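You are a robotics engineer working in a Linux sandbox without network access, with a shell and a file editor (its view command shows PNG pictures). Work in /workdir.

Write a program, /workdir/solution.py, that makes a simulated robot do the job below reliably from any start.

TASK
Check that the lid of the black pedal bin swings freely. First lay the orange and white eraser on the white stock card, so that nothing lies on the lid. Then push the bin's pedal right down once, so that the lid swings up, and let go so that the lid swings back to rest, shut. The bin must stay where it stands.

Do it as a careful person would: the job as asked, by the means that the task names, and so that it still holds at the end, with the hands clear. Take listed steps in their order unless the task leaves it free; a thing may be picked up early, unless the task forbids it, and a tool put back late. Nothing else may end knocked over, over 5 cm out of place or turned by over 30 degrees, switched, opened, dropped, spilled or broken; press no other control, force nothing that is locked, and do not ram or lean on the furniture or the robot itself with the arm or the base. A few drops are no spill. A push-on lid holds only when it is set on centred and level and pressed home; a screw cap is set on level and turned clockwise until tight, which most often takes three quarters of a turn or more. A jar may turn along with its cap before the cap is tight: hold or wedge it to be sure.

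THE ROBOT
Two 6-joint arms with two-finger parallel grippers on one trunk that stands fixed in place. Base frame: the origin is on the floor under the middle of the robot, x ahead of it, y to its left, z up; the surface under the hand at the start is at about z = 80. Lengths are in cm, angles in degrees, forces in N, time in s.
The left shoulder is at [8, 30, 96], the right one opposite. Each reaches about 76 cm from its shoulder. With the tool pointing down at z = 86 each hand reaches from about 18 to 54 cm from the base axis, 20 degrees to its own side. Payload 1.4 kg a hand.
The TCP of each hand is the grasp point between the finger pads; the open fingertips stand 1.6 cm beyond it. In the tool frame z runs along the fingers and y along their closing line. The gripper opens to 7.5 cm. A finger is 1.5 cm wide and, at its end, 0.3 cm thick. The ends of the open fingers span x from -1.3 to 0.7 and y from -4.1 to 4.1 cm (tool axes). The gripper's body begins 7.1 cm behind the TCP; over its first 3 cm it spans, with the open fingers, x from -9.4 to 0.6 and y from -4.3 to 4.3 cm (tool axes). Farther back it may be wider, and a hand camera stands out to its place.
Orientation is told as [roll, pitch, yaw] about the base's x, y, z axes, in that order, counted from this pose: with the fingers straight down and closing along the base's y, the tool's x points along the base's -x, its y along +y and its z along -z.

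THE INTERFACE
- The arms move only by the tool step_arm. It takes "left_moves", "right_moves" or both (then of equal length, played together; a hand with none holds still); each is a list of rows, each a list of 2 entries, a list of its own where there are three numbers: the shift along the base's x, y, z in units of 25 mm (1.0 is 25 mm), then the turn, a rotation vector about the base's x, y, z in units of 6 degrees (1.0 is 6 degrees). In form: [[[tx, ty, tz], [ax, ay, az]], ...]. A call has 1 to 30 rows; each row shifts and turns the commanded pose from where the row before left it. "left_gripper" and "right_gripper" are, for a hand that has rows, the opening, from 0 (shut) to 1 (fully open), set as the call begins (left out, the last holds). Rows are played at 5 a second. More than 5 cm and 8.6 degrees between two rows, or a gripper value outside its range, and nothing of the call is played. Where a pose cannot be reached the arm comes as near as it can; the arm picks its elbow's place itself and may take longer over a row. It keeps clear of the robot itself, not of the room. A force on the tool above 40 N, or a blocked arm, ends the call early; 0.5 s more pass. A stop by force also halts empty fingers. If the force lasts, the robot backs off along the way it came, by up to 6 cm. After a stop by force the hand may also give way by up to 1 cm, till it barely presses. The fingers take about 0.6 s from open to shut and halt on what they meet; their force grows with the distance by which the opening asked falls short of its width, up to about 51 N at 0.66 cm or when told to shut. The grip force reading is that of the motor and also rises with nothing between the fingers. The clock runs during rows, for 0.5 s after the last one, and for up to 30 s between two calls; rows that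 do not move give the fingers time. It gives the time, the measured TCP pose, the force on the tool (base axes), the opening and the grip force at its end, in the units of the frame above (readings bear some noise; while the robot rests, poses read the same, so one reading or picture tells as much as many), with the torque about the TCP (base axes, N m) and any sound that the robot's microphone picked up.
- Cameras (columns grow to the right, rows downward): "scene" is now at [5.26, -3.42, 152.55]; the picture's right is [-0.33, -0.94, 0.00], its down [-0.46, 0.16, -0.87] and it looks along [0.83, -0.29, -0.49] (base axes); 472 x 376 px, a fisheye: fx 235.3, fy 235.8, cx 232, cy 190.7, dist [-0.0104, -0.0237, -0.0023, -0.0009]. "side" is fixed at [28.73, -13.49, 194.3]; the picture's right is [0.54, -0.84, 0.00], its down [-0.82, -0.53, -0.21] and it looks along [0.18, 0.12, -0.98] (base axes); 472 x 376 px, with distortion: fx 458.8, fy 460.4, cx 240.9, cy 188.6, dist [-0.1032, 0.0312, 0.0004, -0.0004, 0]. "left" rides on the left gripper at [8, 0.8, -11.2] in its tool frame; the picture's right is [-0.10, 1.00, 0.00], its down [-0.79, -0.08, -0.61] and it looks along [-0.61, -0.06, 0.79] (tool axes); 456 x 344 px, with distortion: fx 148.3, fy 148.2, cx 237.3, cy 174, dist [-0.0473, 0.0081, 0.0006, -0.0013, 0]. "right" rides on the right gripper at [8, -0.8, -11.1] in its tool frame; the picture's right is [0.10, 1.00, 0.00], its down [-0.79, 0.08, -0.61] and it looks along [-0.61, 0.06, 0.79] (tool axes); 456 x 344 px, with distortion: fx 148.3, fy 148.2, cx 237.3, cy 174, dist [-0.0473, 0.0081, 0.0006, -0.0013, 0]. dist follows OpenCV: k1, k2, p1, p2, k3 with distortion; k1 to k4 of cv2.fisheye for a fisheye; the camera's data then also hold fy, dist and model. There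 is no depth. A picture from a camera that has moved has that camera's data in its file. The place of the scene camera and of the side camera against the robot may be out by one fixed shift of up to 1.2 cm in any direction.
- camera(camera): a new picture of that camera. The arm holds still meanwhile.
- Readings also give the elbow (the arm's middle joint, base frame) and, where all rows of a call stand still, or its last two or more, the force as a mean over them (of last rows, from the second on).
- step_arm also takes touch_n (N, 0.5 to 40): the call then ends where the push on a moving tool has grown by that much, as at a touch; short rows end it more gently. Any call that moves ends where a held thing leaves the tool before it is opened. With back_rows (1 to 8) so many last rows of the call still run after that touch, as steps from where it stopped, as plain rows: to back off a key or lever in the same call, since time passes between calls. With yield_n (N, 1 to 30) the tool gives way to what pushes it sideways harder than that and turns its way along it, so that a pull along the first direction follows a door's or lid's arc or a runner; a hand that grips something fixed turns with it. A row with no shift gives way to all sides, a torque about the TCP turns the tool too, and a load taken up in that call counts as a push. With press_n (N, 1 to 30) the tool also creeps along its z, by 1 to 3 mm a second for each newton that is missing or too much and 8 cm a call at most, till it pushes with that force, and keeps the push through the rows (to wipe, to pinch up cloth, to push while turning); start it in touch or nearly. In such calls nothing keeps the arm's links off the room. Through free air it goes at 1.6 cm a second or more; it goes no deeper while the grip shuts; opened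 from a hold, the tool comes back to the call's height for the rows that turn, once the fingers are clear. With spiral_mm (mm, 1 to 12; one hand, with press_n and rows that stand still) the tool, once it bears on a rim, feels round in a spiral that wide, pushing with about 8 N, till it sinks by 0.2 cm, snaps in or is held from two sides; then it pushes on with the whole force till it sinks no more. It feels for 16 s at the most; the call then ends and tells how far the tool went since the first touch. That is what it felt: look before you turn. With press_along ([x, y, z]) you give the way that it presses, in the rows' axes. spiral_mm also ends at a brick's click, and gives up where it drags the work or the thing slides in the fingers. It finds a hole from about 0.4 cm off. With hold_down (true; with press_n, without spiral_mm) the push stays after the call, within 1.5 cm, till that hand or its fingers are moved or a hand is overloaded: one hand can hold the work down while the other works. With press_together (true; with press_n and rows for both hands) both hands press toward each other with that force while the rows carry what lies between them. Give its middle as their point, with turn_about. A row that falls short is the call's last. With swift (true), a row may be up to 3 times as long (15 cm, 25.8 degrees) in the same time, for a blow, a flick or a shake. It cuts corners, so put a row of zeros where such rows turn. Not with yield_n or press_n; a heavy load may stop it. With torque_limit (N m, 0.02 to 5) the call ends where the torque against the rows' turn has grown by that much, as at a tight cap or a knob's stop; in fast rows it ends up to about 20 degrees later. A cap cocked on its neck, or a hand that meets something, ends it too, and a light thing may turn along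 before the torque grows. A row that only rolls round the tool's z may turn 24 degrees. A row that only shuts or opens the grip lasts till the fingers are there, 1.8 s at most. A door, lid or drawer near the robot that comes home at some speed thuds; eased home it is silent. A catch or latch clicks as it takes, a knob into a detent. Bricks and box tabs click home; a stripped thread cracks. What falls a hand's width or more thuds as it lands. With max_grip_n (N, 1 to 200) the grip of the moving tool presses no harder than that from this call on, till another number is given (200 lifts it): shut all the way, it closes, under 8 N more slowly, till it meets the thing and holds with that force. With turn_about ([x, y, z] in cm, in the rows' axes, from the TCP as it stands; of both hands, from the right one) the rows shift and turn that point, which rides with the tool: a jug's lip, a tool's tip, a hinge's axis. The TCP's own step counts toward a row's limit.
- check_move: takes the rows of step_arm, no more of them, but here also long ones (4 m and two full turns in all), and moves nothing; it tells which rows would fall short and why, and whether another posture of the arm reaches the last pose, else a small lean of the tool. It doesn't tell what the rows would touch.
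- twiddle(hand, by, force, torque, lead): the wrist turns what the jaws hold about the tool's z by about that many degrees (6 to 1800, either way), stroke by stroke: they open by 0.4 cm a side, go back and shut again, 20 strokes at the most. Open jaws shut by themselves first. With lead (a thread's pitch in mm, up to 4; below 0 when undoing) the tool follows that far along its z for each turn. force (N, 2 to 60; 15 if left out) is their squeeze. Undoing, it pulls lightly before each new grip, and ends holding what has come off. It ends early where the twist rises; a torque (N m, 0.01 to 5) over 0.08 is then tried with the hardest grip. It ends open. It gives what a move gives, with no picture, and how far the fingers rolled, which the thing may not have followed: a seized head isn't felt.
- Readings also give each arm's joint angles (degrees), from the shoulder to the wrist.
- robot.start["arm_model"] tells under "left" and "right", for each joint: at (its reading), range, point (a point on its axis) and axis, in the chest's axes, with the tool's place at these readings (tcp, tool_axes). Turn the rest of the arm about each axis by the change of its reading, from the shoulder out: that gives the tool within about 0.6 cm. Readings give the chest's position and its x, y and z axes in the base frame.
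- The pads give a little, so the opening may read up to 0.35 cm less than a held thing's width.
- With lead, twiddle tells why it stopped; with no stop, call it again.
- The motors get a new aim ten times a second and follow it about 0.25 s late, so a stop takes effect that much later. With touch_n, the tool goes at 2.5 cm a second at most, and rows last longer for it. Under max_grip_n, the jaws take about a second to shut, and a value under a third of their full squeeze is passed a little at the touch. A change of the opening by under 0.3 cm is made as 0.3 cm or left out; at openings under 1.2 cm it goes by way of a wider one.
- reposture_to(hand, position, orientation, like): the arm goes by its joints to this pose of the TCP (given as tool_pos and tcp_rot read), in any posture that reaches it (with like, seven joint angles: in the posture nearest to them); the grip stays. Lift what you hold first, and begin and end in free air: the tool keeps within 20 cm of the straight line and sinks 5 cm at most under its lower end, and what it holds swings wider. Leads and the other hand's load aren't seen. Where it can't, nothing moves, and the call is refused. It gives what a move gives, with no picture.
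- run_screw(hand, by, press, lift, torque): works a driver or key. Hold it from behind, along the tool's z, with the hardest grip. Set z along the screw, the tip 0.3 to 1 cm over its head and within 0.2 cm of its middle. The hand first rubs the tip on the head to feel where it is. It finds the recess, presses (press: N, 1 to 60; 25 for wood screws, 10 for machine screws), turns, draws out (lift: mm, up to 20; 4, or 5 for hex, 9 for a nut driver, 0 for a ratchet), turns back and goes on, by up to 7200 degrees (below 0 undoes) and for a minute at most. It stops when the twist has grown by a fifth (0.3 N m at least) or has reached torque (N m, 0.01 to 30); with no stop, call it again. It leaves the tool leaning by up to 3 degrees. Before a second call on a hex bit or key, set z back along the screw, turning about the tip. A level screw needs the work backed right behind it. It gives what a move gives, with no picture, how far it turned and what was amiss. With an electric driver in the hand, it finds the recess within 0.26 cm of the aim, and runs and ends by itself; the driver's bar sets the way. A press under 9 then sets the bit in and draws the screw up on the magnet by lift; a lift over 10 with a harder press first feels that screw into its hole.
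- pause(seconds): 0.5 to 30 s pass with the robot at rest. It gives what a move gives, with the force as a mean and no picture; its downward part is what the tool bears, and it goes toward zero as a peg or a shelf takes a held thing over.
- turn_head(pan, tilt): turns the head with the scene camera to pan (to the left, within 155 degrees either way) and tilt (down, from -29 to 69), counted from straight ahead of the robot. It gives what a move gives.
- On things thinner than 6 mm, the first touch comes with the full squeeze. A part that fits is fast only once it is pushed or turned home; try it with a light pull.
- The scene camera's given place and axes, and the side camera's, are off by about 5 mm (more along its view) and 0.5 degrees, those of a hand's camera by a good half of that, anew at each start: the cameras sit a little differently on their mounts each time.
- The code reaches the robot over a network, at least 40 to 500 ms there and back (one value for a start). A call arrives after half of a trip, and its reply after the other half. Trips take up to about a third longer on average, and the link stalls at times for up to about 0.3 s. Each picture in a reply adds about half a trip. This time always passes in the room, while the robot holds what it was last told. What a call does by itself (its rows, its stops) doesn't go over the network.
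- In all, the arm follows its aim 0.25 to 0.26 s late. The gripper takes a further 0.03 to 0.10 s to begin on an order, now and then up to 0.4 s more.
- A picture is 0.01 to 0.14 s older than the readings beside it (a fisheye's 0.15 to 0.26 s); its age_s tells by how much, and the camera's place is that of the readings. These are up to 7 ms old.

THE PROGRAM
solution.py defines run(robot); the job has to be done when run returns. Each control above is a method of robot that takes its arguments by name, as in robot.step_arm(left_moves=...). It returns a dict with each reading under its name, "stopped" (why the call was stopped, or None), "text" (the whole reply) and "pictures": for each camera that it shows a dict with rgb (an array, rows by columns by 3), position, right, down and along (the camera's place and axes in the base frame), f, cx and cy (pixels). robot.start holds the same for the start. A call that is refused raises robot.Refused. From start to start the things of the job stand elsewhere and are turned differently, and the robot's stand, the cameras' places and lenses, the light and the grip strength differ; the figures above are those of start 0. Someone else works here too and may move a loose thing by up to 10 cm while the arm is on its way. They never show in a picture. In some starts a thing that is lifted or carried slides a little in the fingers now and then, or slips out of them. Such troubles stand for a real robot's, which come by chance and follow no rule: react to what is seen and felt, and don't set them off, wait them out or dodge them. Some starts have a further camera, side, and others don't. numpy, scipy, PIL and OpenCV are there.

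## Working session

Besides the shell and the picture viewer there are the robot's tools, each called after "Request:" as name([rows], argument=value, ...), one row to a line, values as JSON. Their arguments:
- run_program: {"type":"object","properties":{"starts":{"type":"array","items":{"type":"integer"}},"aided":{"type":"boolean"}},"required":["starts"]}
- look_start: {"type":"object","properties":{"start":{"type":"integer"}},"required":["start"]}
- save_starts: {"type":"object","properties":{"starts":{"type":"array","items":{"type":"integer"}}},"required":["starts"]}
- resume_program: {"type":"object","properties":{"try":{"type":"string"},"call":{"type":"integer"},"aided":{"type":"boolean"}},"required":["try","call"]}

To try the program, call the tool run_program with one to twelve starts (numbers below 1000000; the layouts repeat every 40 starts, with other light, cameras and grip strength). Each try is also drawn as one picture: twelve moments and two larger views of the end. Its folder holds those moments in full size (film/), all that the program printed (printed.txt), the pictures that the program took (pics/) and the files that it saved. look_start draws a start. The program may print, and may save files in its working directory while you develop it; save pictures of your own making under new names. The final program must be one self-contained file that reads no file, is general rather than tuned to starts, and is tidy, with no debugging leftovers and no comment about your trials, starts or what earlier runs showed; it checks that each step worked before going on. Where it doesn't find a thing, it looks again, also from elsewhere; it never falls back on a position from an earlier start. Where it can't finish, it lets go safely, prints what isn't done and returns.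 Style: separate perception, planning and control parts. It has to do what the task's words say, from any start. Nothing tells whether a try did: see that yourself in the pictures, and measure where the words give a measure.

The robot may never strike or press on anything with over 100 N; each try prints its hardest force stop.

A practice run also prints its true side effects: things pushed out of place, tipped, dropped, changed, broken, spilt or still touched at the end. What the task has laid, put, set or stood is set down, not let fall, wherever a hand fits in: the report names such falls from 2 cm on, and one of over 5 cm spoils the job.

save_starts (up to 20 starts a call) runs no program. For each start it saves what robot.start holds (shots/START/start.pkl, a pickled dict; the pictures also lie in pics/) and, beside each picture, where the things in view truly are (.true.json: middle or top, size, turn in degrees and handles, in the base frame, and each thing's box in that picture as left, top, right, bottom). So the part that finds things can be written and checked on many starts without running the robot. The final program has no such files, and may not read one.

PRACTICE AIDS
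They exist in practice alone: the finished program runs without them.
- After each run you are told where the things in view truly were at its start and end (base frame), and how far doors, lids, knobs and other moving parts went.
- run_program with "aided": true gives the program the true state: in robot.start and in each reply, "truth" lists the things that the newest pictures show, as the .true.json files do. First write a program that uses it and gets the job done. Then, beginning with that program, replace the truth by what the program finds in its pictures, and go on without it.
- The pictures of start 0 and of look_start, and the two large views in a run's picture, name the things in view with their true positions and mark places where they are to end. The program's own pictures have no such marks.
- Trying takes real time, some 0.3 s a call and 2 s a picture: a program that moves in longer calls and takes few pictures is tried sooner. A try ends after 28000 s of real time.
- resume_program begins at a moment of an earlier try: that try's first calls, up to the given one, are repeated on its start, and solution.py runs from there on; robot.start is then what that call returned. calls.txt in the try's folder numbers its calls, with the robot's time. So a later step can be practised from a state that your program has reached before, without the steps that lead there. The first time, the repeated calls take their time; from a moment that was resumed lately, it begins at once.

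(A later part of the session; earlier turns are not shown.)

```bash
cd /workdir; cat src/e_job.py
```

```text
# ======================================================================================
# The job
# ======================================================================================

ERASER_ROUNDS, SAME_TROUBLE, MOST_RIGHTINGS = 26, 4, 10
PEDAL_ROUNDS = 3
PEDAL_BELOW, PEDAL_ABOVE = 3.0, 2.2
RELAY_COST = 0.5
RELAY_OFFSETS = np.array([17, 21, 25, 30, 35])
NEAT_OVERHANG, MOST_OVERHANG = 0.3, 1.2
LID_UP, LID_SHUT = 40, 15


class Job:
    def __init__(self, robot):
        self.hands = {side: Hand(robot, side) for side in ("left", "right")}
        self.eyes = Eyes(robot, self.hands)
        self.table_front = min(hand.pose.p[0] for hand in self.hands.values())
        self.scene = None
        self.held = None
        self.laid = None
        self.face_up = True
        self.rightings = 0
        self.missed = []
        self.failed_placings = 0
        self.layings = 0
        self.lid_as_seen = {}

    def planner(self, side, bin_=None, gap=FULL_GAP):
        other = self.hands["left" if side == "right" else "right"]
        return Planner(self.hands[side].arm, bin_ or self.scene.bin, other.balls(), gap)

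    def travel(self, hand, goal, bin_=None, opening=None, pace=3.0):
        gap = hand.gap if opening is None else opening * FULL_GAP
        table_front = self.table_front if self.held else -np.inf
        route = goal and self.planner(hand.side, bin_, gap).route(hand.pose, goal, table_front)
        if not route:
            raise Setback(f"the {hand.side} arm finds no clear way")
        hand.move(route, pace, opening=opening)

    def rise(self, hand, bin_=None):
        """Takes the hand up from a surface, at first in the plane of its fingers."""
        planner, heading = self.planner(hand.side, bin_), heading_of(np.cross(hand.pose.R[:, 1], UP))
        poses = [planner.above(hand.pose, heading, height) for height in (READY_HEIGHT, HOVER_HEIGHT)]
        hand.move([pose for pose in poses if pose] or [hand.pose.shifted(4 * (UP - level(heading)))], pace=1.5)

    def withdraw(self):
        """Takes the empty hands back, clear of the things and out of the head's view of them."""
        for hand in self.hands.values():
            if np.linalg.norm(hand.pose.p - hand.arm.rest.p) < 3 or (self.held and self.held.side == hand.side):
                continue
            if self.scene:
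                self.travel(hand, hand.arm.rest)
            else:
                hand.move([hand.pose.shifted(6 * UP), hand.arm.rest])

    def find_things(self):
        """From above first; what doesn't show from there is sought with each hand's camera."""
        self.withdraw()
        scene = self.eyes.survey(self.laid)
        for hand in self.hands.values():
            if not (scene.card and scene.eraser):
                self.travel(hand, self.planner(hand.side, scene.bin).peek(), scene.bin, opening=1.0)
                scene = self.eyes.look_around(hand, scene)
                self.travel(hand, hand.arm.rest, scene.bin)
        if not (scene.card and scene.eraser):
            raise Setback(f"the {'card' if scene.eraser else 'eraser'} isn't to be seen")
        self.scene = scene

    # ---- Laying the eraser on the card

    def lay_eraser(self, overhang=NEAT_OVERHANG):
        """Moves the eraser till it is seen on the card. For a far card, one arm leaves it for the other."""
        troubles = []
        for _ in range(ERASER_ROUNDS):
            try:
                if self.held is None:
                    self.find_things()
                    if not (self.laid or is_on_lid(self.scene.eraser)):
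                        self.face_up = None
                    if self.is_laid(overhang if self.layings < 2 else MOST_OVERHANG):
                        return
                    self.pick_up(self.choose_grasp())
                if self.held and self.may_be_tipped():
                    self.right_eraser()
                elif self.held:
                    self.set_down()
            except Setback as setback:
                if self.held and not self.still_holds():
                    self.held = self.face_up = None
                elif troubles.count(str(setback)) + 1 == SAME_TROUBLE:
                    raise
                else:
                    troubles.append(str(setback))
                print(f"Trying again: {setback}.")
        raise Setback("the eraser isn't seen on the card")

    def is_laid(self, overhang):
        eraser = self.scene.eraser
        return not (is_on_lid(eraser) or self.may_be_tipped()) and margin_on_card(eraser, self.scene.card) > -overhang

    def may_be_tipped(self):
        """After a fall the eraser may lie any way up, till its print has been seen."""
        return not self.face_up and self.rightings < MOST_RIGHTINGS

    def still_holds(self):
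        return self.hands[self.held.side].gap > ERASER_SIZE[2] - 0.4

    def check_hold(self):
        if not self.still_holds():
            raise Setback("the eraser slipped out of the fingers")

    def scene_for(self, side):
        """The scene as that arm reckons places, as far as its camera has shown that yet."""
        if is_on_lid(self.scene.eraser) and side in self.lid_as_seen:
            return self.scene.with_bin(self.lid_as_seen[side])
        return self.scene

    def choose_grasp(self):
        def like_missed(grasp):
            return sum(0.4 for miss in self.missed
                       if miss.hold.side == grasp.hold.side and np.linalg.norm(miss.pose.p - grasp.pose.p) < 4
                       and abs(wrap(miss.heading - grasp.heading)) < 20)

        options = []
        for side in self.hands:
            scene = self.scene_for(side)
            grasp = self.planner(side, scene.bin).grasp(scene.eraser, like_missed)
            if grasp:
                placing = self.placing_on_card(grasp.hold)
                relay_cost = 1.0 + RELAY_COST if is_on_lid(scene.eraser) else 10.0
                cost = grasp.cost + (0.4 * placing.cost if placing else relay_cost)
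                far_side = self.card_side() * self.hands[side].arm.base[1] < 0
                options.append((cost + 3.0 * (far_side and self.may_be_tipped()), grasp))
        if not options:
            self.lid_as_seen.clear()
            raise Setback("no arm reaches the eraser")
        return min(options, key=lambda option: option[0])[1]

    def pick_up(self, grasp):
        """Takes the eraser; where there is no safe grasp of it, only turns it for the next round."""
        hand, scene = self.hands[grasp.hold.side], self.scene_for(grasp.hold.side)
        self.missed.append(grasp)
        orange = self.eyes.orange_from_above() if is_on_lid(scene.eraser) else None
        if orange:
            self.travel(hand, self.planner(hand.side, scene.bin).lookout(grasp, self.eyes.head_place), scene.bin, 1.0)
            scene = self.eyes.look_at_lid(hand, self.scene)
            self.eyes.check_unmoved(orange)
            grasp = self.regrasp(hand, scene)
        try:
            for height, leeway in ((HOVER_HEIGHT, 4.0), (READY_HEIGHT, 2.0)):
                for _ in range(3):
                    goal = self.planner(hand.side, scene.bin).above(grasp.pose, grasp.heading, height)
                    self.travel(hand, goal, scene.bin, opening=1.0)
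                    scene = self.eyes.look_at_eraser(hand, scene)
                    if self.face_up is None and not is_on_lid(scene.eraser):
                        self.face_up = self.eyes.sees_print(hand, scene)
                    planned, grasp = grasp, self.regrasp(hand, scene)
                    if (np.linalg.norm(turn_between(planned.pose.R, grasp.pose.R)) < 15
                            and np.linalg.norm(planned.pose.p - grasp.pose.p) < leeway):
                        break
                else:
                    raise Setback("the looks at the eraser don't agree")
            hand.steer(self.planner(hand.side, scene.bin).above(grasp.pose, grasp.heading, READY_HEIGHT))
            if orange:
                self.eyes.check_unmoved(orange)
            self.straddle_eraser(hand, grasp)
            if grasp.sweep.any():
                hand.sweep(grasp.sweep)
            else:
                self.close_on(hand, grasp.hold)
        finally:
            if np.linalg.norm(hand.pose.p - scene.eraser.p) < HOVER_HEIGHT:
                self.rise(hand, scene.bin)
        if self.held:
            self.check_hold()
            self.missed.pop()

    def regrasp(self, hand, scene):
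        """The grasp for the eraser as the hand's camera has just shown it, with little turning of the hand.

        A tipped eraser is rolled where it was set down for that. On its side it shows a little askew.
        """
        def turning(other):
            return 0.025 * np.linalg.norm(turn_between(other.pose.R, hand.pose.R))

        if is_on_lid(scene.eraser):
            self.lid_as_seen[hand.side] = scene.bin
        planner, grasp = self.planner(hand.side, scene.bin), None
        if self.may_be_tipped() and self.laid and abs(wrap(scene.eraser.yaw - self.laid.yaw)) < 20:
            grasp = planner.rolling_grasp(upright(scene.eraser.p, self.laid.yaw))
        grasp = grasp or planner.grasp(scene.eraser, turning)
        if grasp is None:
            raise Setback(f"the {hand.side} arm doesn't reach the eraser")
        return grasp

    def straddle_eraser(self, hand, grasp):
        hand.move([hand.corrected(grasp.pose.shifted(1.1 * UP))], pace=0.7)
        if hand.land(grasp.pose.p[2], hand.lag) > (0.9 if is_on_lid(self.scene.eraser) else 1.5):
            raise Setback("the fingers didn't get down beside the eraser")

    def close_on(self, hand, hold):
        """Shuts gently first, and firmly only on what is as wide as the eraser."""
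        self.laid = None
        for force in (GENTLE_GRIP, FIRM_GRIP):
            hand.grip(0.0, force)
            gap = hand.gap
            if np.abs(gap + 0.05 - ERASER_SIZE).min() > 0.45 or hold.endwise != (gap > ERASER_SIZE[:2].mean()):
                hand.grip(1.0)
                raise Setback(f"the fingers shut to {gap:.1f} cm, which isn't the eraser")
        self.held = hold
        if hand.gap < ERASER_SIZE[1:].mean():
            self.face_up = False

    def placing_on_card(self, hold, like=None):
        def cost(placing):
            margin = margin_on_card(placing.eraser, self.scene.card)
            change = abs(wrap(placing.heading - like.heading)) + abs(placing.lean - like.lean) if like else 0
            off_middle = np.linalg.norm((placing.eraser.p - self.scene.card.p)[:2])
            return 0.8 * shortfall(margin, 1.6) + 0.2 * off_middle + 0.01 * change if margin > 0.3 else np.inf

        spots = self.scene.card.to_base([[along, 0, 0] for along in (-2.2, 0, 2.2)])
        return self.planner(hold.side).placing(hold, spots, cost)

    def card_side(self):
        return np.sign(self.scene.card.p[1] - self.scene.bin.p[1])

    def placing_for_relay(self):
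        """On a bare part of the table, on the card's side of the bin, where the arm on that side reaches too."""
        def cost(placing):
            spot = placing.eraser.p
            from_bin, from_card = (np.linalg.norm(spot - thing.p) for thing in (self.scene.bin, self.scene.card))
            return 2 * self.eyes.clutter_at(spot) + 0.15 * shortfall(from_bin, 25) + 0.5 * shortfall(from_card, 13)

        sideways = self.scene.bin.p[1] + self.card_side() * RELAY_OFFSETS
        spots = grid(self.table_front + np.array([3, 8]), sideways, [TABLE_Z])
        placing = self.planner(self.held.side).placing(self.held, spots, cost)
        if placing is None:
            raise Setback("there is no place for the eraser")
        return placing

    def right_eraser(self):
        """Sets the eraser down where it can be looked at and rolled. A rolling grasp puts it on its next face."""
        self.rightings += 1
        if self.held.rolling_swing:
            self.face_up = None
        self.release_on(self.hands[self.held.side], self.placing_for_relay())

    def set_down(self):
        """On the card; on the table where this arm doesn't get it there."""
        hand = self.hands[self.held.side]
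        placing = self.placing_on_card(self.held) if self.failed_placings < 2 else None
        self.failed_placings += 1
        for _ in range(3):
            if placing is None:
                break
            self.carry(hand, placing, HOVER_HEIGHT)
            card = self.scene.card
            self.scene, self.held = self.eyes.look_at_card(hand, self.scene, self.held)
            placing = self.placing_on_card(self.held, like=placing)
            if np.linalg.norm(self.scene.card.p - card.p) < 2.5:
                break
        self.release_on(hand, placing or self.placing_for_relay())
        self.failed_placings = 0
        self.layings += placing is not None

    def carry(self, hand, placing, height):
        self.travel(hand, self.planner(hand.side).above(placing.poses[0], placing.heading, height), pace=2.5)
        self.check_hold()

    def release_on(self, hand, placing):
        """Lowers the eraser in a loose grip, in which it can turn till it lies flat, and lets go of it."""
        if np.linalg.norm(hand.pose.p - placing.poses[0].p) > HOVER_HEIGHT + 3:
            self.carry(hand, placing, HOVER_HEIGHT)
        self.carry(hand, placing, READY_HEIGHT + 1)
        try:
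            hand.move([hand.corrected(placing.poses[0].shifted(1.6 * UP))], pace=0.7)
            free_lag = max(hand.lag, 0.0)
            hand.nudge(-0.8 * UP)
            self.laid = placing.eraser
            hand.grip(0.0, LOOSE_GRIP)
            start = hand.aimed.p - placing.poses[0].p
            hand.move([Pose(pose.p + start, hand.aimed.R) for pose in placing.poses[1:]], pace=0.5, rest=0)
            hand.land(placing.poses[-1].p[2], free_lag, touch=1.2, keep=0.1)
            self.held = None
            hand.grip(min(1.0, (hand.gap + 2.4) / FULL_GAP))
        finally:
            self.rise(hand)

    # ---- Working the pedal

    def work_pedal(self):
        """Pushes the pedal right down and lets go. It starts afresh only as long as the pedal hasn't moved."""
        for _ in range(PEDAL_ROUNDS):
            try:
                hand, way_back = self.reach_pedal()
            except Setback as setback:
                print(f"Trying again: {setback}.")
                self.find_things()
                continue
            try:
                travel = hand.press(PEDAL_TRAVEL)
                angle = self.eyes.lid_angle()
            finally:
                hand.move(way_back[:1], pace=0.25)
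                hand.move(way_back[1:])
                self.withdraw()
            if angle > LID_UP and travel > PEDAL_TRAVEL - 0.6:
                return
            if angle > LID_SHUT or travel > 1.0:
                raise Setback(f"the pedal went down {travel:.1f} cm and the lid rose {angle} degrees")
        raise Setback("the pedal didn't move")

    def reach_pedal(self):
        """Sets shut fingertips on the pedal; returns the hand and the poses that it came by.

        The camera tells the pedal's height only roughly, so any touch that is well above the table counts.
        """
        options = [(*press, side) for side in self.hands if (press := self.planner(side).press())]
        if not options:
            raise Setback("no arm reaches the pedal")
        _, pose, side = min(options, key=lambda option: option[0])
        hand, bin_, back = self.hands[side], self.scene.bin, -pose.R[:, 2]
        self.travel(hand, pose.shifted(HOVER_HEIGHT * back - 2 * level(bin_.yaw + 180)), opening=0.0)
        way_back = [hand.aimed]
        try:
            for offset, seen_before in ((3.5 * back, False), (READY_HEIGHT * UP, True)):
                seen = self.eyes.look_at_pedal(hand, bin_, seen_before)
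                if seen is None:
                    raise Setback("the hand's camera doesn't make out the pedal")
                axes, bin_ = seen.R @ bin_.R.T @ pose.R, seen
                pose = Pose(pedal_spot(bin_) - axes @ SHUT_TIP, axes)
                hand.steer(pose.shifted(offset))
            way_back.insert(0, hand.aimed)
            hand.move([hand.corrected(pose.shifted(1.0 * UP))], pace=0.7)
            if not -PEDAL_BELOW < hand.land(pose.p[2], hand.lag, depth=PEDAL_BELOW) < PEDAL_ABOVE:
                raise Setback("the fingers didn't meet the pedal")
        except Setback:
            hand.move(way_back)
            raise
        return hand, way_back

    # ---- The end

    def check_end(self):
        if self.eyes.lid_angle() > LID_SHUT:
            raise Setback("the lid didn't swing shut")
        self.lay_eraser(MOST_OVERHANG)

    def let_go(self):
        """Sets down what is held and takes the hands clear."""
        if self.held:
            self.release_on(self.hands[self.held.side], self.placing_for_relay())
        self.withdraw()


def run(robot):
    job = Job(robot)
    steps = [("lay the eraser on the card", job.lay_eraser),
             ("push the pedal right down and let go", job.work_pedal),
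             ("see the lid shut and the eraser in place", job.check_end)]
    for number, (_, step) in enumerate(steps):
        try:
            step()
        except (Setback, robot.Refused) as trouble:
            print(f"Not done: {'; '.join(name for name, _ in steps[number:])} ({trouble}).")
            try:
                job.let_go()
            except (Setback, robot.Refused) as further:
                print(f"The hands aren't clear: {further}.")
            return
    print("Done: the eraser lies on the card, and the lid swung up and fell shut again.")
```

```bash
cd /workdir; cat src/d_control.py src/c_planning2.py
```

```text
# ======================================================================================
# Control
# ======================================================================================

SHIFT_UNIT, TURN_UNIT, MAX_ROWS = 2.5, 6.0, 30
STILL = [[0.0, 0.0, 0.0], [0.0, 0.0, 0.0]]
FIRM_GRIP, GENTLE_GRIP, LOOSE_GRIP = 25, 9, 2
HARD_TOUCH, MAX_PRESS = 9.0, 30.0
MOST_TRAIL = 2.3


class Hand:
    """Moves one hand. Keeps the pose that it was last aimed at, which the soft joints trail."""

    def __init__(self, robot, side):
        self.robot, self.side = robot, side
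        self.arm = ArmModel(robot.start, side)
        self.read(robot.start)
        self.aimed = self.pose

    def read(self, reply):
        tilt = Rotation.from_euler("xyz", reply[f"{self.side}_tcp_rot"], degrees=True).as_matrix()
        self.pose = Pose(np.array(reply[f"{self.side}_tool_pos"], float), tilt @ TOOL_DOWN)
        self.gap = reply[f"{self.side}_finger_gap"]
        self.force = np.array(reply.get(f"{self.side}_mean force", reply[f"{self.side}_force"]), float)

    def play(self, rows, opening=None, **options):
        if opening is not None:
            options[f"{self.side}_gripper"] = opening
        for first in range(0, len(rows), MAX_ROWS):
            reply = self.robot.step_arm(**{f"{self.side}_moves": rows[first:first + MAX_ROWS]}, **options)
            self.read(reply)
            if reply["stopped"] or "out of reach" in reply["text"]:
                self.aimed = self.pose
                raise Setback(f"the {self.side} arm stopped: {reply['stopped'] or 'out of reach'}")

    def move(self, poses, pace=3.0, rest=1, **options):
        """Aims at the poses in turn, at the pace in cm a row, and rests so many rows at each."""
        rows = []
        for pose in map(self.arm.within_reach, poses):
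            shift, turn = pose.p - self.aimed.p, turn_between(self.aimed.R, pose.R)
            count = int(max(np.linalg.norm(shift), np.linalg.norm(turn) / 2.2) / pace) + 1
            rows += [[(shift / count / SHIFT_UNIT).tolist(), (turn / count / TURN_UNIT).tolist()]] * count
            rows += [STILL] * rest
            self.aimed = pose
        self.play(rows, **options)

    def nudge(self, shift, **options):
        self.move([self.aimed.shifted(shift)], pace=1.0, **options)

    def corrected(self, goal):
        """The aim that takes the hand from where it is to the goal, trailing as it does now."""
        return Pose(self.aimed.p + goal.p - self.pose.p, goal.R @ self.pose.R.T @ self.aimed.R)

    def steer(self, goal, tolerance=0.25):
        """Brings the hand itself, not only its aim, to the goal."""
        for _ in range(3):
            if np.linalg.norm(self.aimed.p - self.pose.p) > MOST_TRAIL:
                raise Setback(f"something is in the {self.side} hand's way")
            if np.linalg.norm(goal.p - self.pose.p) < tolerance:
                break
            self.move([self.corrected(goal)], pace=1.0)

    @property
    def lag(self):
        """How far the hand is above its aim."""
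        return self.pose.p[2] - self.aimed.p[2]

    def land(self, height, free_lag, touch=0.8, keep=0.5, depth=2.5):
        """Goes down till the hand rests lightly on something at about that height; returns how far above it.

        A touch shows as more lag than the hand had in free air; higher up, it must be a firm one. Where the arm is
        stiff, the force shows it sooner. The hand then eases off till it keeps only so much of that lag.
        """
        free_force = self.force[2]
        while self.pose.p[2] > height - depth:
            pressed, is_high = self.lag - free_lag, self.pose.p[2] > height + 0.5
            if pressed > touch * (2.2 if is_high else 1) or (pressed > 0.7 and self.force[2] > free_force + HARD_TOUCH):
                self.nudge((pressed - keep) * UP)
                break
            self.nudge(-0.4 * UP)
        return self.pose.p[2] - height

    def sweep(self, way):
        """From resting on a surface, goes just over it along the way, and a little back."""
        over = self.aimed.shifted(0.9 * UP)
        self.move([over, over.shifted(way + 0.4 * unit(way)), over.shifted(way - 2 * unit(way))], pace=0.4, rest=2)

    def press(self, travel, step=0.5):
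        """Pushes a sprung thing down from the touch on until it has gone that far and goes no farther."""
        heights = [self.pose.p[2]]
        while self.force[2] < MAX_PRESS and self.lag < 8.0:
            self.nudge(-step * UP, rest=2)
            heights.append(self.pose.p[2])
            gone = heights[0] - heights[-1]
            if gone > travel + 1.5 or (gone > travel - 0.6 and heights[-3] - heights[-1] < 0.2):
                break
        return heights[0] - heights[-1]

    def grip(self, opening, force=FIRM_GRIP):
        self.robot.step_arm(**{f"{self.side}_moves": [STILL], f"{self.side}_gripper": opening}, max_grip_n=force)
        self.read(self.robot.pause(seconds=1.0))

    def balls(self):
        posture = self.arm.posture(self.pose, reserve=-5.0)
        body = self.arm.balls(posture, self.gap) if posture else self.arm.gripper_balls(self.pose, self.gap)
        return joined([body, self.arm.finger_balls(self.pose, self.gap)])


@dataclass(frozen=True)
class Grasp:
    """How a hand takes the eraser: across its width or, where it must, from end to end.

    With a sweep the fingers don't shut: one of them pushes the eraser's near end that far, into line with them.
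    """
    pose: Pose
    heading: float
    hold: Hold
    sweep: np.ndarray
    cost: float


@dataclass(frozen=True)
class Placing:
    """How a hand sets the eraser down: it comes down along poses, the last with the eraser flat."""
    poses: list
    eraser: Pose
    heading: float
    lean: float
    cost: float


def shortfall(value, wanted):
    return max(0.0, wanted - value)


def leans_over_the_table(swing):
    """Low down the wrist stays near the arm's own line, so that it keeps off what stands around."""
    return [lean for lean in range(0, 49, 6) if np.sin(np.radians(lean)) * np.radians(abs(swing)) < 0.3]


def straddle(skew, shift, wanted):
    """How far aside of the eraser's middle to centre the fingers, as near to wanted as may be; and their room."""
    outline = np.vstack([chain([-1, s, 0], [1, s, 0], 13) for s in (-1, 1)]) * ERASER_SIZE / 2
    outline = outline @ turn_by(skew * UP)
    aside = outline[outline[:, 0] < max(shift, -1.0) + 1.5, 1]
    middle, room = (aside.max() + aside.min()) / 2, (FULL_GAP - np.ptp(aside)) / 2
    play = max(0.0, room - FINGER_ROOM)
    return float(np.clip(wanted, middle - play, middle + play)), room


def bite(skew, shift):
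    """How far the fingertips reach past the corner of the eraser that they meet."""
    return shift + abs(ERASER_SIZE * [1, -1, 0] / 2 @ level(abs(skew)))


def tactic(skew, shift, place):
    """How to go at an eraser that lies so far ahead of and aside from the lid's middle.

    Gives how far aside of it the fingers come down, how far aside they then sweep, and the cost. They push it
    up the dome rather than down. Where they might miss its corner, they only sweep it into line.
    """
    askew, depth = abs(wrap(skew, 90)), bite(skew, shift)
    advance = bite(0, 0) - bite(askew, 0)
    if depth > 1.2 + 0.036 * askew:
        aside, room = straddle(skew, shift, np.clip(-place[1], -1.0, 1.0))
        sweep, drift, danger = 0.0, aside, 1.5
        cost = 0.45 * shortfall(depth, 3.4) + shortfall(depth, 2.0) + 0.015 * askew
    elif askew > 12 and depth > 0.6:
        way = -np.sign(skew)
        aside, room = straddle(skew, shift, way * FULL_GAP)
        sweep, drift, danger = way * SWEEP_END - aside, way * 0.026 * askew, 4.0
        cost = SWEEP_COST + 0.8 * shortfall(depth, 1.8)
    else:
        return 0.0, 0.0, np.inf
    radius = np.hypot(place[0] + advance, abs(place[1] + drift) + AIM_ERROR)
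    return aside, sweep, cost + 0.8 * shortfall(room, 2.0) + danger * shortfall(CROWN_RADIUS - 0.4, radius)


def distance_to_line(points, start, end):
    way = end - start
    part = np.clip((points - start) @ way / (way @ way), 0, 1)
    return np.linalg.norm(points - start - part[:, None] * way, axis=1)


class Planner:
    """Poses and routes for one arm, clear of the bin, the table, the other arm and the robot's stand."""

    def __init__(self, arm, bin_, other_balls, gap=FULL_GAP):
        self.arm, self.bin, self.other_balls, self.gap = arm, bin_, other_balls, gap

    def room(self, pose):
        """The least distance from the arm to anything at this pose; -inf if it is out of reach."""
        posture = self.arm.posture(pose, reserve=0.3)
        if posture is None:
            return -np.inf
        centres, radii = balls = self.arm.balls(posture, self.gap)
        others, other_radii = self.other_balls
        apart = np.linalg.norm(centres[:, None] - others, axis=2) - radii[:, None] - other_radii
        camera, camera_radii = self.arm.camera_balls(pose)
        from_stand = distance_to_box(camera, ROBOT_STAND) - camera_radii
        return min(clearance(self.bin, balls), apart.min() - ARM_SPACING, from_stand.min() - STAND_SPACING)

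    def strain(self, pose):
        """How tight a pose with the fingertips on a surface is; inf if it won't do."""
        posture = self.arm.posture(pose)
        if posture is None:
            return np.inf
        room = min(clearance(self.bin, self.arm.camera_balls(pose)),
                   clearance(self.bin, self.arm.link_balls(posture)))
        if room < 0.2 or self.room(pose) < -0.3:
            return np.inf
        return (shortfall(room, 2.4) + shortfall(room, 1.2) + 0.35 * shortfall(posture.spare_reach, 3.5)
                + 0.05 * shortfall(posture.spare_angle, 15))

    def above(self, pose, heading, height):
        """A pose so much higher, and as far back as the arm needs; None if there is none."""
        if height < HOVER_HEIGHT:
            ways, needed = [level(heading)], min(0.3, self.room(pose))
        else:
            ways, needed = [level(heading), level(heading_of(pose.p - self.arm.base))], 4.0
        for back, way in product((0.0, 0.3, 0.6, 1.0, 1.4, 1.8), ways):
            higher = pose.shifted(height * (UP - back * way))
            posture = self.arm.posture(higher)
            if posture and posture.spare_reach > REACH_RESERVE + 0.1 * height and self.room(higher) > needed:
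                return higher
        return None

    def is_approachable(self, pose, heading):
        return all(self.above(pose, heading, height) for height in (READY_HEIGHT, HOVER_HEIGHT))

    def lookout(self, grasp, head):
        """A pose behind the grasp, with the whole lid in the hand's view and the eraser in the head's."""
        hover, options = self.above(grasp.pose, grasp.heading, HOVER_HEIGHT), []
        for angle, back in product(range(-60, 61, 30), range(0, 21, 4)):
            pose = hover.shifted(-back * level(grasp.heading + angle))
            posture = self.arm.posture(pose)
            if posture and self.room(pose) > 4.0:
                sight = (self.bin.p - pose.to_base(self.arm.camera_in_tool))[:2]
                centres, radii = joined([self.arm.balls(posture, self.gap), self.arm.finger_balls(pose, self.gap)])
                hides = (distance_to_line(centres, head, grasp.pose.p) - radii).min() < 4.5
                options.append((0.05 * back + 0.5 * shortfall(np.linalg.norm(sight), LOOKOUT_RANGE) + 1.5 * hides
                                + 0.05 * shortfall(20, abs(wrap(heading_of(sight) - grasp.heading))), pose))
        return min(options, key=lambda option: option[0])[1]

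    def peek(self):
        """A pose high beside the bin, from which the hand's camera sees past it; or None."""
        for aside, back, lean in product((24, 30), (6, 12, 18), (40, 50)):
            point = self.bin.p + [-back, np.sign(self.arm.base[1]) * aside, PEEK_HEIGHT]
            pose = Pose(point, aim(heading_of(point - self.arm.base), lean))
            if self.arm.posture(pose) and self.room(pose) > TRAVEL_MARGINS[0]:
                return pose
        return None

    def grasps(self, eraser, skew, shift, heading):
        """The grasps of one style, at each lean that will do."""
        slope, swing = tilt_to(eraser.R[:, 2]), abs(wrap(heading - heading_of(eraser.p - self.arm.base)))
        ahead, across = slope @ level(heading), slope @ level(heading + 90)
        off_middle = is_on_lid(eraser) * (eraser.p - self.bin.to_base(self.bin.to_local(eraser.p) * UP))
        aside, sweep, cost = tactic(skew, shift, (off_middle @ level(heading), off_middle @ level(heading + 90)))
        if swing > (65 if is_on_lid(eraser) else 100) or np.isinf(cost):
            return
        tip = eraser.to_base([0, 0, -ERASER_SIZE[2] / 2]) + shift * ahead + aside * across
        yaw = 90 * round((eraser.yaw - heading) / 90) if skew == 90 else 180 * round((eraser.yaw - heading) / 180)
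        for lean in range(44, 90, 3) if is_on_lid(eraser) else leans_over_the_table(swing):
            axes = slope @ aim(heading, lean)
            pose = Pose(tip - axes @ FINGERTIP, axes)
            strain = self.strain(pose)
            if sweep:
                strain = max(strain, self.strain(pose.shifted(sweep * across)))
            if np.isfinite(strain):
                hold = Hold(self.arm.side, lean, (eraser.p - pose.to_base(PADS)) @ ahead, yaw)
                awkward = 0.004 * swing + 0.015 * abs(lean - BEST_LEAN) + 0.03 * shortfall(75, lean)
                yield Grasp(pose, heading, hold, sweep * across, cost + strain + awkward)

    def grasp(self, eraser, extra_cost):
        """The best grasp of the eraser, or None."""
        options = [replace(grasp, cost=grasp.cost + extra_cost(grasp))
                   for (skew, shift), flip in product(GRASP_STYLES, (0, 180))
                   for grasp in self.grasps(eraser, skew, shift, wrap(eraser.yaw + skew + flip))]
        options.sort(key=lambda option: option.cost)
        return next((g for g in options if self.is_approachable(g.pose, g.heading)), None)

    def rolling_grasp(self, eraser):
        """A grasp from end to end, leaning back, or None. To lean forward then rolls the eraser to its next face.

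        The wrist leans far enough both ways only across the arm's own line; it always rolls away from the bin.
        """
        swing = ROLLING_SWING * np.sign(eraser.p[1] - self.bin.p[1])
        wanted = heading_of(eraser.p - self.arm.base) + swing
        heading = wanted + wrap(eraser.yaw + 90 - wanted, 180)
        pose = standing_on(eraser.p - ERASER_SIZE[2] / 2 * UP, aim(heading, BACK_LEAN))
        if np.isinf(self.strain(pose)) or not self.is_approachable(pose, heading):
            return None
        hold = Hold(self.arm.side, BACK_LEAN + 90, 0.0, wrap(eraser.yaw - heading), swing)
        return Grasp(pose, heading, hold, np.zeros(3), self.strain(pose))

    def placing(self, hold, spots, extra_cost):
        """The best way to set the held eraser down on one of the spots, or None."""
        options = []
        ways = [(swing, lean) for swing in range(-60, 61, 10) for lean in leans_over_the_table(swing)]
        for spot, (swing, lean) in product(spots, ways):
            heading = heading_of(spot - self.arm.base) + hold.rolling_swing + swing
            flat = standing_on(spot - (hold.ahead + LANDING_SKID) * level(heading), aim(heading, lean))
            cost = self.strain(flat) + 0.03 * abs(lean - hold.lean) + 0.003 * abs(swing)
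            if np.isfinite(cost):
                placing = Placing(self.lowering(hold, flat, heading, hold.lean - lean),
                                  eraser_on_table(spot, heading + hold.yaw), heading, lean, cost)
                options.append(replace(placing, cost=cost + extra_cost(placing)))
        options.sort(key=lambda option: option.cost)
        return next((p for p in options if np.isfinite(p.cost) and self.is_approachable(p.poses[0], p.heading)), None)

    @staticmethod
    def lowering(hold, flat, heading, tilt):
        """A tilted eraser lands on its low end; the hand then goes round that end till it lies flat."""
        low_side = np.sign(tilt)
        lever = max(0.0, ERASER_SIZE[int(hold.endwise)] / 2 + low_side * hold.ahead)
        return [flat.shifted(lever * (low_side * (1 - np.cos(angle)) * level(heading) + np.sin(angle) * UP))
                for angle in np.radians(np.linspace(min(abs(tilt), 80), 0, 4))]

    def press(self):
        """The pose of shut fingers on the pedal that loads the wrist least, and its cost; or None."""
        spot = pedal_spot(self.bin)
        facing, options = self.bin.yaw + 180, []
        for swing, lean, roll in product(range(-30, 31, 10), range(10, 31, 5), (-105, -90, -75, 75, 90, 105)):
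            axes = aim(facing + swing, lean, roll)
            pose = Pose(spot - axes @ SHUT_TIP, axes)
            postures = [self.arm.posture(pose.shifted(z * UP)) for z in (-PEDAL_TRAVEL, 0, READY_HEIGHT)]
            if not all(postures):
                continue
            room = min(clearance(self.bin, self.arm.balls(posture, 0), with_pedal=False) for posture in postures)
            lever = np.linalg.norm((spot - postures[0].knuckle)[:2])
            if room > 1.0:
                options.append((lever + 4 * shortfall(room, 2.5), pose))
        return min(options, key=lambda option: option[0], default=None)

    def line_is_clear(self, start, end, margin):
        """Whether the straight move keeps the margin, but near its ends where they have less."""
        def room(pose):
            tips = self.arm.finger_balls(pose, self.gap)
            return min(self.room(pose), clearance(self.bin, tips))

        length = max(np.linalg.norm(end.p - start.p), 0.4 * np.linalg.norm(turn_between(start.R, end.R)))
        first, last = (max(room(pose), -2.0) - 0.4 for pose in (start, end))
        return all(room(start.toward(end, part)) > min(margin, first + 0.04 * margin * part * length,
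                                                       last + 0.04 * margin * (1 - part) * length)
                   for part in np.linspace(0, 1, int(length / 2) + 3)[1:-1])

    def stations(self, margin):
        """Poses in free air that a route may pass through."""
        inward = -np.sign(self.arm.base[1])
        for turn, reach, (z, leans) in product((0, 15, 30, 42, 52, 62), (30, 40, 50), (
                (97, (25, 45)), (112, (45, 65)), (128, (65, 80)))):
            point = self.arm.base * [1, 1, 0] + reach * level(inward * turn) + z * UP
            poses = (Pose(point, aim(inward * turn, lean)) for lean in leans)
            yield from islice((pose for pose in poses if self.room(pose) > margin + 0.5), 1)

    def route(self, start, goal, table_front):
        """A chain of straight moves to the goal with as wide a margin as can be had; or None."""
        return next(filter(None, (self.shortest_route(start, goal, table_front, margin)
                                  for margin in TRAVEL_MARGINS)), None)

    def shortest_route(self, start, goal, table_front, margin):
        """Stations in front of the table count as a long way round."""
        def effort(a, b):
            return np.linalg.norm(a.p - b.p) + 0.15 * np.linalg.norm(turn_between(a.R, b.R))

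        nodes = [start, *self.stations(margin), goal]
        ahead = [effort(node, goal) for node in nodes]
        queue, settled = [(0.0, 0.0, [0])], set()
        while queue:
            _, cost, path = heapq.heappop(queue)
            here = path[-1]
            if here in settled or (here and not self.line_is_clear(nodes[path[-2]], nodes[here], margin)):
                continue
            if here == len(nodes) - 1:
                return [nodes[i] for i in path[1:]]
            settled.add(here)
            for i in set(range(len(nodes))) - settled:
                total = cost + effort(nodes[here], nodes[i]) + 3 + 5 * shortfall(nodes[i].p[0], table_front)
                heapq.heappush(queue, (total + ahead[i], total, path + [i]))
        return None
```

```bash
cd /workdir; cat src/a_geometry.py src/c_planning.py
```

```text
"""Lay the eraser on the stock card, then work the pedal bin's lid once by its pedal.

Parts: models of the things, perception, planning, control, and the job itself.
Lengths are in cm, angles in degrees and forces in N, all in the robot's base frame.
"""
import heapq
from copy import copy
from dataclasses import dataclass, replace
from itertools import islice, product

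import cv2
import numpy as np
from scipy import ndimage
from scipy.spatial import ConvexHull
from scipy.spatial.transform import Rotation

# ======================================================================================
# Models of the things
# ======================================================================================

UP = np.array([0.0, 0.0, 1.0])
TABLE_Z = 80.0
CARD_SIZE = np.array([12.7, 7.6])
ERASER_SIZE = np.array([6.2, 2.2, 1.2])
SLEEVE_LENGTH = 3.95

# The end of a finger in the tool's frame, with y counted from its pad.
FINGER = np.array([(-0.45, 0.03, 1.6), (0.5, 0.03, 1.6), (0.5, 0.31, 1.6),
                   (-2.6, 0.03, -1.0), (0.5, 0.03, -1.0), (0.5, 0.83, -1.0)])

# The bin's own frame: origin under its middle, x out through the pedal.
# Beyond its crown the smooth lid is too steep for the eraser to stay on it.
BIN_RADIUS = 11.0
LID_PROFILE = np.array([(0.0, 38.95), (5.0, 38.6), (8.5, 37.55), (9.6, 36.9), (10.4, 36.1), (11.0, 35.1)])
CROWN_RADIUS = 4.5
RIM_BOTTOM = 32.9
BODY_PROFILE = [(10.4, 1.0), (10.8, 33.0)]
FOOT_PROFILE = [(10.9, 0.0), (10.9, 1.3)]
HINGE = np.array([-11.0, 0.0, 34.9])
LID_TAB = np.array([(10.5, -3.3, 34.75), (13.15, 3.3, 35.35)])
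PEDAL = np.array([(11.3, -4.3, 3.4), (15.9, 4.3, 4.4)])
PEDAL_TRAVEL = 2.3
PRESS_RADIUS = 14.4


def unit(v):
    return v / np.linalg.norm(v, axis=-1, keepdims=True)


def wrap(angle, period=360.0):
    return (angle + period / 2) % period - period / 2


def turn_by(rotvec):
    return Rotation.from_rotvec(rotvec, degrees=True).as_matrix()


def turn_between(start, end):
    return Rotation.from_matrix(end @ start.T).as_rotvec(degrees=True)


def level(heading):
    return np.array([np.cos(np.radians(heading)), np.sin(np.radians(heading)), 0.0])


def heading_of(v):
    return float(np.degrees(np.arctan2(v[1], v[0])))


def joined(groups):
    """Joins groups of arrays, such as the centres and radii of balls, part by part."""
    return tuple(np.concatenate(parts) for parts in zip(*groups))


def box_corners(low, high):
    return np.array(list(product(*zip(low, high))), float)


@dataclass(frozen=True)
class Pose:
    """A frame: its origin p and its axes as the columns of R."""
    p: np.ndarray
    R: np.ndarray

    def to_base(self, points):
        return np.asarray(points, float) @ self.R.T + self.p

    def to_local(self, points):
        return (np.asarray(points, float) - self.p) @ self.R

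    def shifted(self, shift):
        return Pose(self.p + shift, self.R)

    def carried(self, old, new):
        """This frame, riding along with another that goes from old to new."""
        return Pose(new.to_base(old.to_local(self.p)), new.R @ old.R.T @ self.R)

    def toward(self, other, part):
        return Pose(self.p + part * (other.p - self.p),
                    turn_by(part * turn_between(self.R, other.R)) @ self.R)

    @property
    def yaw(self):
        return heading_of(self.R[:, 0])


def upright(point, yaw):
    return Pose(np.array(point, float), turn_by(yaw * UP))


def tilt_to(normal):
    return Rotation.align_vectors([normal], [UP])[0].as_matrix()


def lid_height(bin_, point):
    radius = np.hypot(*(point - bin_.p)[:2])
    return bin_.p[2] + float(np.interp(radius, *LID_PROFILE.T))


def pedal_spot(bin_):
    return bin_.to_base([PRESS_RADIUS, 0, PEDAL[1, 2]])


def eraser_on_table(point, yaw):
    return upright([point[0], point[1], TABLE_Z + ERASER_SIZE[2] / 2], yaw)


def eraser_on_lid(bin_, point, yaw):
    slope = [lid_height(bin_, point - step) - lid_height(bin_, point + step) for step in np.eye(3)[:2]]
    normal = unit(np.array([*slope, 2.0]))
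    centre = np.array([point[0], point[1], lid_height(bin_, point) + ERASER_SIZE[2] / 2])
    return Pose(centre, tilt_to(normal) @ turn_by(yaw * UP))


def is_on_lid(eraser):
    return eraser.p[2] > TABLE_Z + LID_PROFILE[-1, 1] / 2


def is_over_card(point, card):
    return bool((np.abs(card.to_local(point)) < [*CARD_SIZE / 2, 3.0]).all())


def margin_on_card(eraser, card):
    """How far inside the card's edges the eraser's outermost corner lies."""
    corners = card.to_local(eraser.to_base(box_corners(-ERASER_SIZE / 2, ERASER_SIZE / 2)))
    return float((CARD_SIZE / 2 - np.abs(corners[:, :2])).min())


@dataclass(frozen=True)
class Scene:
    """Where the things are. The eraser's x axis points to its orange end."""
    bin: Pose
    card: Pose
    eraser: Pose

    def with_bin(self, bin_):
        """The same scene with the bin, and an eraser on its lid, put elsewhere."""
        return Scene(bin_, self.card, self.eraser.carried(self.bin, bin_) if is_on_lid(self.eraser) else self.eraser)


@dataclass(frozen=True)
class Hold:
    """How the eraser sits in a hand.

    It is level when the fingers have that lean, with its middle so far ahead of the pads, and its yaw is so much
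    more than their heading. To roll it, they head so far off the arm's own line.
    """
    side: str
    lean: float
    ahead: float
    yaw: float
    rolling_swing: float = 0.0

    @property
    def endwise(self):
        return abs(wrap(self.yaw, 180)) > 45


class Setback(Exception):
    """A step didn't work out."""


# ======================================================================================
# Planning
# ======================================================================================

TOOL_DOWN = np.diag([-1.0, 1.0, -1.0])
FULL_GAP = 7.5
FINGERTIP = np.array([0.5, 0.0, 1.6])
SHUT_TIP = np.array([0.1, 0.0, 1.6])
PADS = np.array([0.0, 0.0, 0.6])
BEST_LEAN, BACK_LEAN, ROLLING_SWING = 36, -33, 80
HOVER_HEIGHT, READY_HEIGHT = 7.0, 2.2
LOOKOUT_RANGE, PEEK_HEIGHT = 25.0, 30.0
FINGER_ROOM, AIM_ERROR = 1.4, 0.6
LANDING_SKID = 0.35
SWEEP_COST, SWEEP_END = 2.0, 3.9
REST_REACH, REST_TURN, REST_Z = 27.0, 18.0, 100.0
REACH_RESERVE = 0.8
JOINT_RESERVE = 4.0
TRAVEL_MARGINS = (5.0, 3.0, 1.0)
ARM_SPACING = 3.0
ROBOT_STAND, STAND_SPACING = np.array([(-50.0, -60.0, 0.0), (16.0, 60.0, 80.0)]), 7.2

# The fingers' skew to the eraser's length, and how far their tips reach beyond its middle.
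GRASP_STYLES = [*product(range(-45, 46, 9), (0.8, 0.2, -0.4, -1.1, -1.7)), (90, 1.0), (90, 0.4)]


def aim(heading, lean, roll=0.0):
    """Tool axes that lean from straight down toward a heading, then roll about the fingers."""
    return turn_by(heading * UP) @ turn_by([0, -lean, 0]) @ TOOL_DOWN @ turn_by(roll * UP)


def standing_on(spot, axes):
    """The tool with its fingertips on the table and its pads over the spot."""
    tip = FINGERTIP * [np.sign(-axes[2, 0]), 1, 1]
    return Pose(spot - np.append((axes @ PADS)[:2], (axes @ tip)[2]), axes)


def chain(start, end, count):
    return np.linspace(np.asarray(start, float), np.asarray(end, float), count)


class ArmModel:
    """Closed-form kinematics of one arm, and its shape as a set of balls."""

    def __init__(self, start, side):
        model = start["arm_model"][side]
        joints = [i for i, (low, high) in enumerate(model["range"]) if high > low]
        points = np.array(model["point"])[joints] + start["chest position"]
        axes = np.array(model["axis"])[joints]
        tool = Pose(np.array(model["tcp"]) + start["chest position"], np.array(model["tool_axes"]).T)
        self.side = side
        self.limits = np.array(model["range"])[joints]
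        self.base = np.array([*points[0, :2], points[1, 2]])
        self.shoulder_offset = np.linalg.norm(points[1] - self.base)
        self.upper, self.fore = np.linalg.norm(np.diff(points[1:4], axis=0), axis=1)
        bend = np.arccos(unit(points[2] - points[1]) @ unit(points[3] - points[2]))
        self.straight_elbow = model["at"][joints[2]] - np.degrees(bend)
        wrist = points[4] + axes[4] * ((points[5] - points[4]) @ axes[4])
        self.wrist_in_tool = tool.to_local(wrist)
        self.wrist_link = np.linalg.norm(wrist - points[3])
        self.camera_in_tool = tool.to_local(start["pictures"][side]["position"])
        outward = np.sign(self.base[1]) * REST_TURN
        self.rest = Pose(self.base * [1, 1, 0] + REST_REACH * level(outward) + REST_Z * UP, aim(outward, 20))

    def posture(self, pose, reserve=1.0):
        """The arm's joints at a tool pose, or None where it doesn't reach it with a reserve."""
        wrist = pose.to_base(self.wrist_in_tool)
        out = unit((wrist - self.base) * [1, 1, 0])
        across = np.cross(UP, out)
        fingers = pose.R[:, 2]
        link = unit(fingers - across * (fingers @ across))
        swing_axis = np.cross(link, across)
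        shoulder = self.base + self.shoulder_offset * out
        knuckle = wrist - self.wrist_link * link
        span = np.linalg.norm(knuckle - shoulder)
        spare = self.upper + self.fore - span
        if spare < reserve * REACH_RESERVE or span < 12.0:
            return None
        inner = np.arccos(min(1.0, (self.upper ** 2 + span ** 2 - self.fore ** 2) / (2 * self.upper * span)))
        first = np.arctan2((knuckle - shoulder) @ out, (knuckle - shoulder)[2]) - inner
        elbow = shoulder + self.upper * (np.sin(first) * out + np.cos(first) * UP)
        second = np.arctan2((knuckle - elbow) @ out, (knuckle - elbow)[2])
        bend = wrap(np.degrees(second - first)) + self.straight_elbow
        pitch = wrap(np.degrees(np.arctan2(link @ out, link[2]) - first) - bend)
        swing = 90 + np.degrees(np.arcsin(fingers @ across))
        roll = np.degrees(np.arctan2(swing_axis @ pose.R[:, 1], -swing_axis @ pose.R[:, 0]))
        angles = np.array([heading_of(out), np.degrees(first), bend, pitch, swing, roll])
        room = np.minimum(angles - self.limits[:, 0], self.limits[:, 1] - angles).min()
        if room < reserve * JOINT_RESERVE:
            return None
        tube = np.radians(self.straight_elbow) + second
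        tube_start = knuckle - 0.97 * self.fore * (np.sin(tube) * out + np.cos(tube) * UP)
        return Posture(pose, angles, spare, room, shoulder, elbow, tube_start, knuckle, wrist, swing_axis)

    def within_reach(self, pose):
        """The pose, drawn in toward the shoulder as far as the arm needs."""
        inward = unit(self.base - pose.to_base(self.wrist_in_tool))
        nearer = (pose.shifted(pull * inward) for pull in np.arange(0, 3, 0.2))
        return next((other for other in nearer if self.posture(other, reserve=0.25)), pose)

    def camera_balls(self, pose):
        x, y, z = self.camera_in_tool
        centres = np.vstack([[x + 0.7, y, z - 1.0], chain([0, y, z - 1.1], [x - 1, y, z - 1.1], 5)])
        return pose.to_base(centres), np.array([1.65] + [0.8] * 5)

    @staticmethod
    def gripper_balls(pose, gap):
        """The gripper without the ends of its fingers."""
        half = gap / 2
        fingers = [(x, s * (half + y), z, r) for s in (-1, 1) for x, y, z, r in (
            (-0.4, 0.8, -3.5, 1.0), (-0.7, 1.3, -6.0, 1.3), (-3.0, 0.8, -3.5, 1.0),
            (-4.4, 1.3, -6.0, 1.3), (-8.3, 1.3, -6.5, 1.2))]
        plate = [(x, y, -8.0, 1.3) for x in (-0.6, -4.4, -8.2) for y in (-3.2, 0, 3.2)]
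        motors = [(-4.4, 0, z, 3.3) for z in (-11, -14, -17)] + [(-8.0, 0, -10.5, 2.0)]
        balls = np.array(fingers + plate + motors)
        return pose.to_base(balls[:, :3]), balls[:, 3]

    @staticmethod
    def finger_balls(pose, gap):
        """The ends of the fingers."""
        balls = np.array([(x, s * (gap / 2 + y), z, r) for s in (-1, 1) for x, y, z, r in (
            (0.0, 0.3, 1.1, 0.6), (-0.2, 0.5, 0.0, 0.8), (-0.3, 0.7, -1.6, 1.0))])
        return pose.to_base(balls[:, :3]), balls[:, 3]

    @staticmethod
    def link_balls(posture):
        motor = [posture.wrist + along * posture.swing_axis for along in (4.5, 7.5)]
        centres = np.vstack([motor, [posture.knuckle], chain(posture.tube_start, posture.knuckle, 8),
                             chain(posture.shoulder, posture.elbow, 5)])
        return centres, np.array([3.8] * 2 + [4.3] + [3.7] * 8 + [4.5] * 5)

    def balls(self, posture, gap):
        return joined([self.camera_balls(posture.pose), self.gripper_balls(posture.pose, gap),
                       self.link_balls(posture)])


@dataclass(frozen=True)
class Posture:
    pose: Pose
    angles: np.ndarray
    spare_reach: float
    spare_angle: float
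    shoulder: np.ndarray
    elbow: np.ndarray
    tube_start: np.ndarray
    knuckle: np.ndarray
    wrist: np.ndarray
    swing_axis: np.ndarray


def distance_to_box(points, box):
    beyond = np.maximum(box[0] - points, points - box[1])
    return np.linalg.norm(np.maximum(beyond, 0), axis=1) + np.minimum(beyond.max(axis=1), 0)


def distance_to_bin(bin_, points, with_pedal=True):
    local = bin_.to_local(points)
    section = np.column_stack([np.hypot(local[:, 0], local[:, 1]), local[:, 2]])
    outline = np.vstack([LID_PROFILE, [(BIN_RADIUS, -5.0)]])
    edges = np.diff(outline, axis=0)
    offsets = section[:, None] - outline[:-1]
    part = np.clip((offsets * edges).sum(2) / (edges ** 2).sum(1), 0, 1)
    distance = np.linalg.norm(offsets - part[..., None] * edges, axis=2).min(1)
    inside = (section[:, 0] < BIN_RADIUS) & (section[:, 1] < np.interp(section[:, 0], *LID_PROFILE.T))
    distance = np.minimum(np.where(inside, -distance, distance), distance_to_box(local, LID_TAB))
    return np.minimum(distance, distance_to_box(local, PEDAL)) if with_pedal else distance


def clearance(bin_, balls, with_pedal=True):
    centres, radii = balls
    return float((np.minimum(distance_to_bin(bin_, centres, with_pedal), centres[:, 2] - TABLE_Z) - radii).min())
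```

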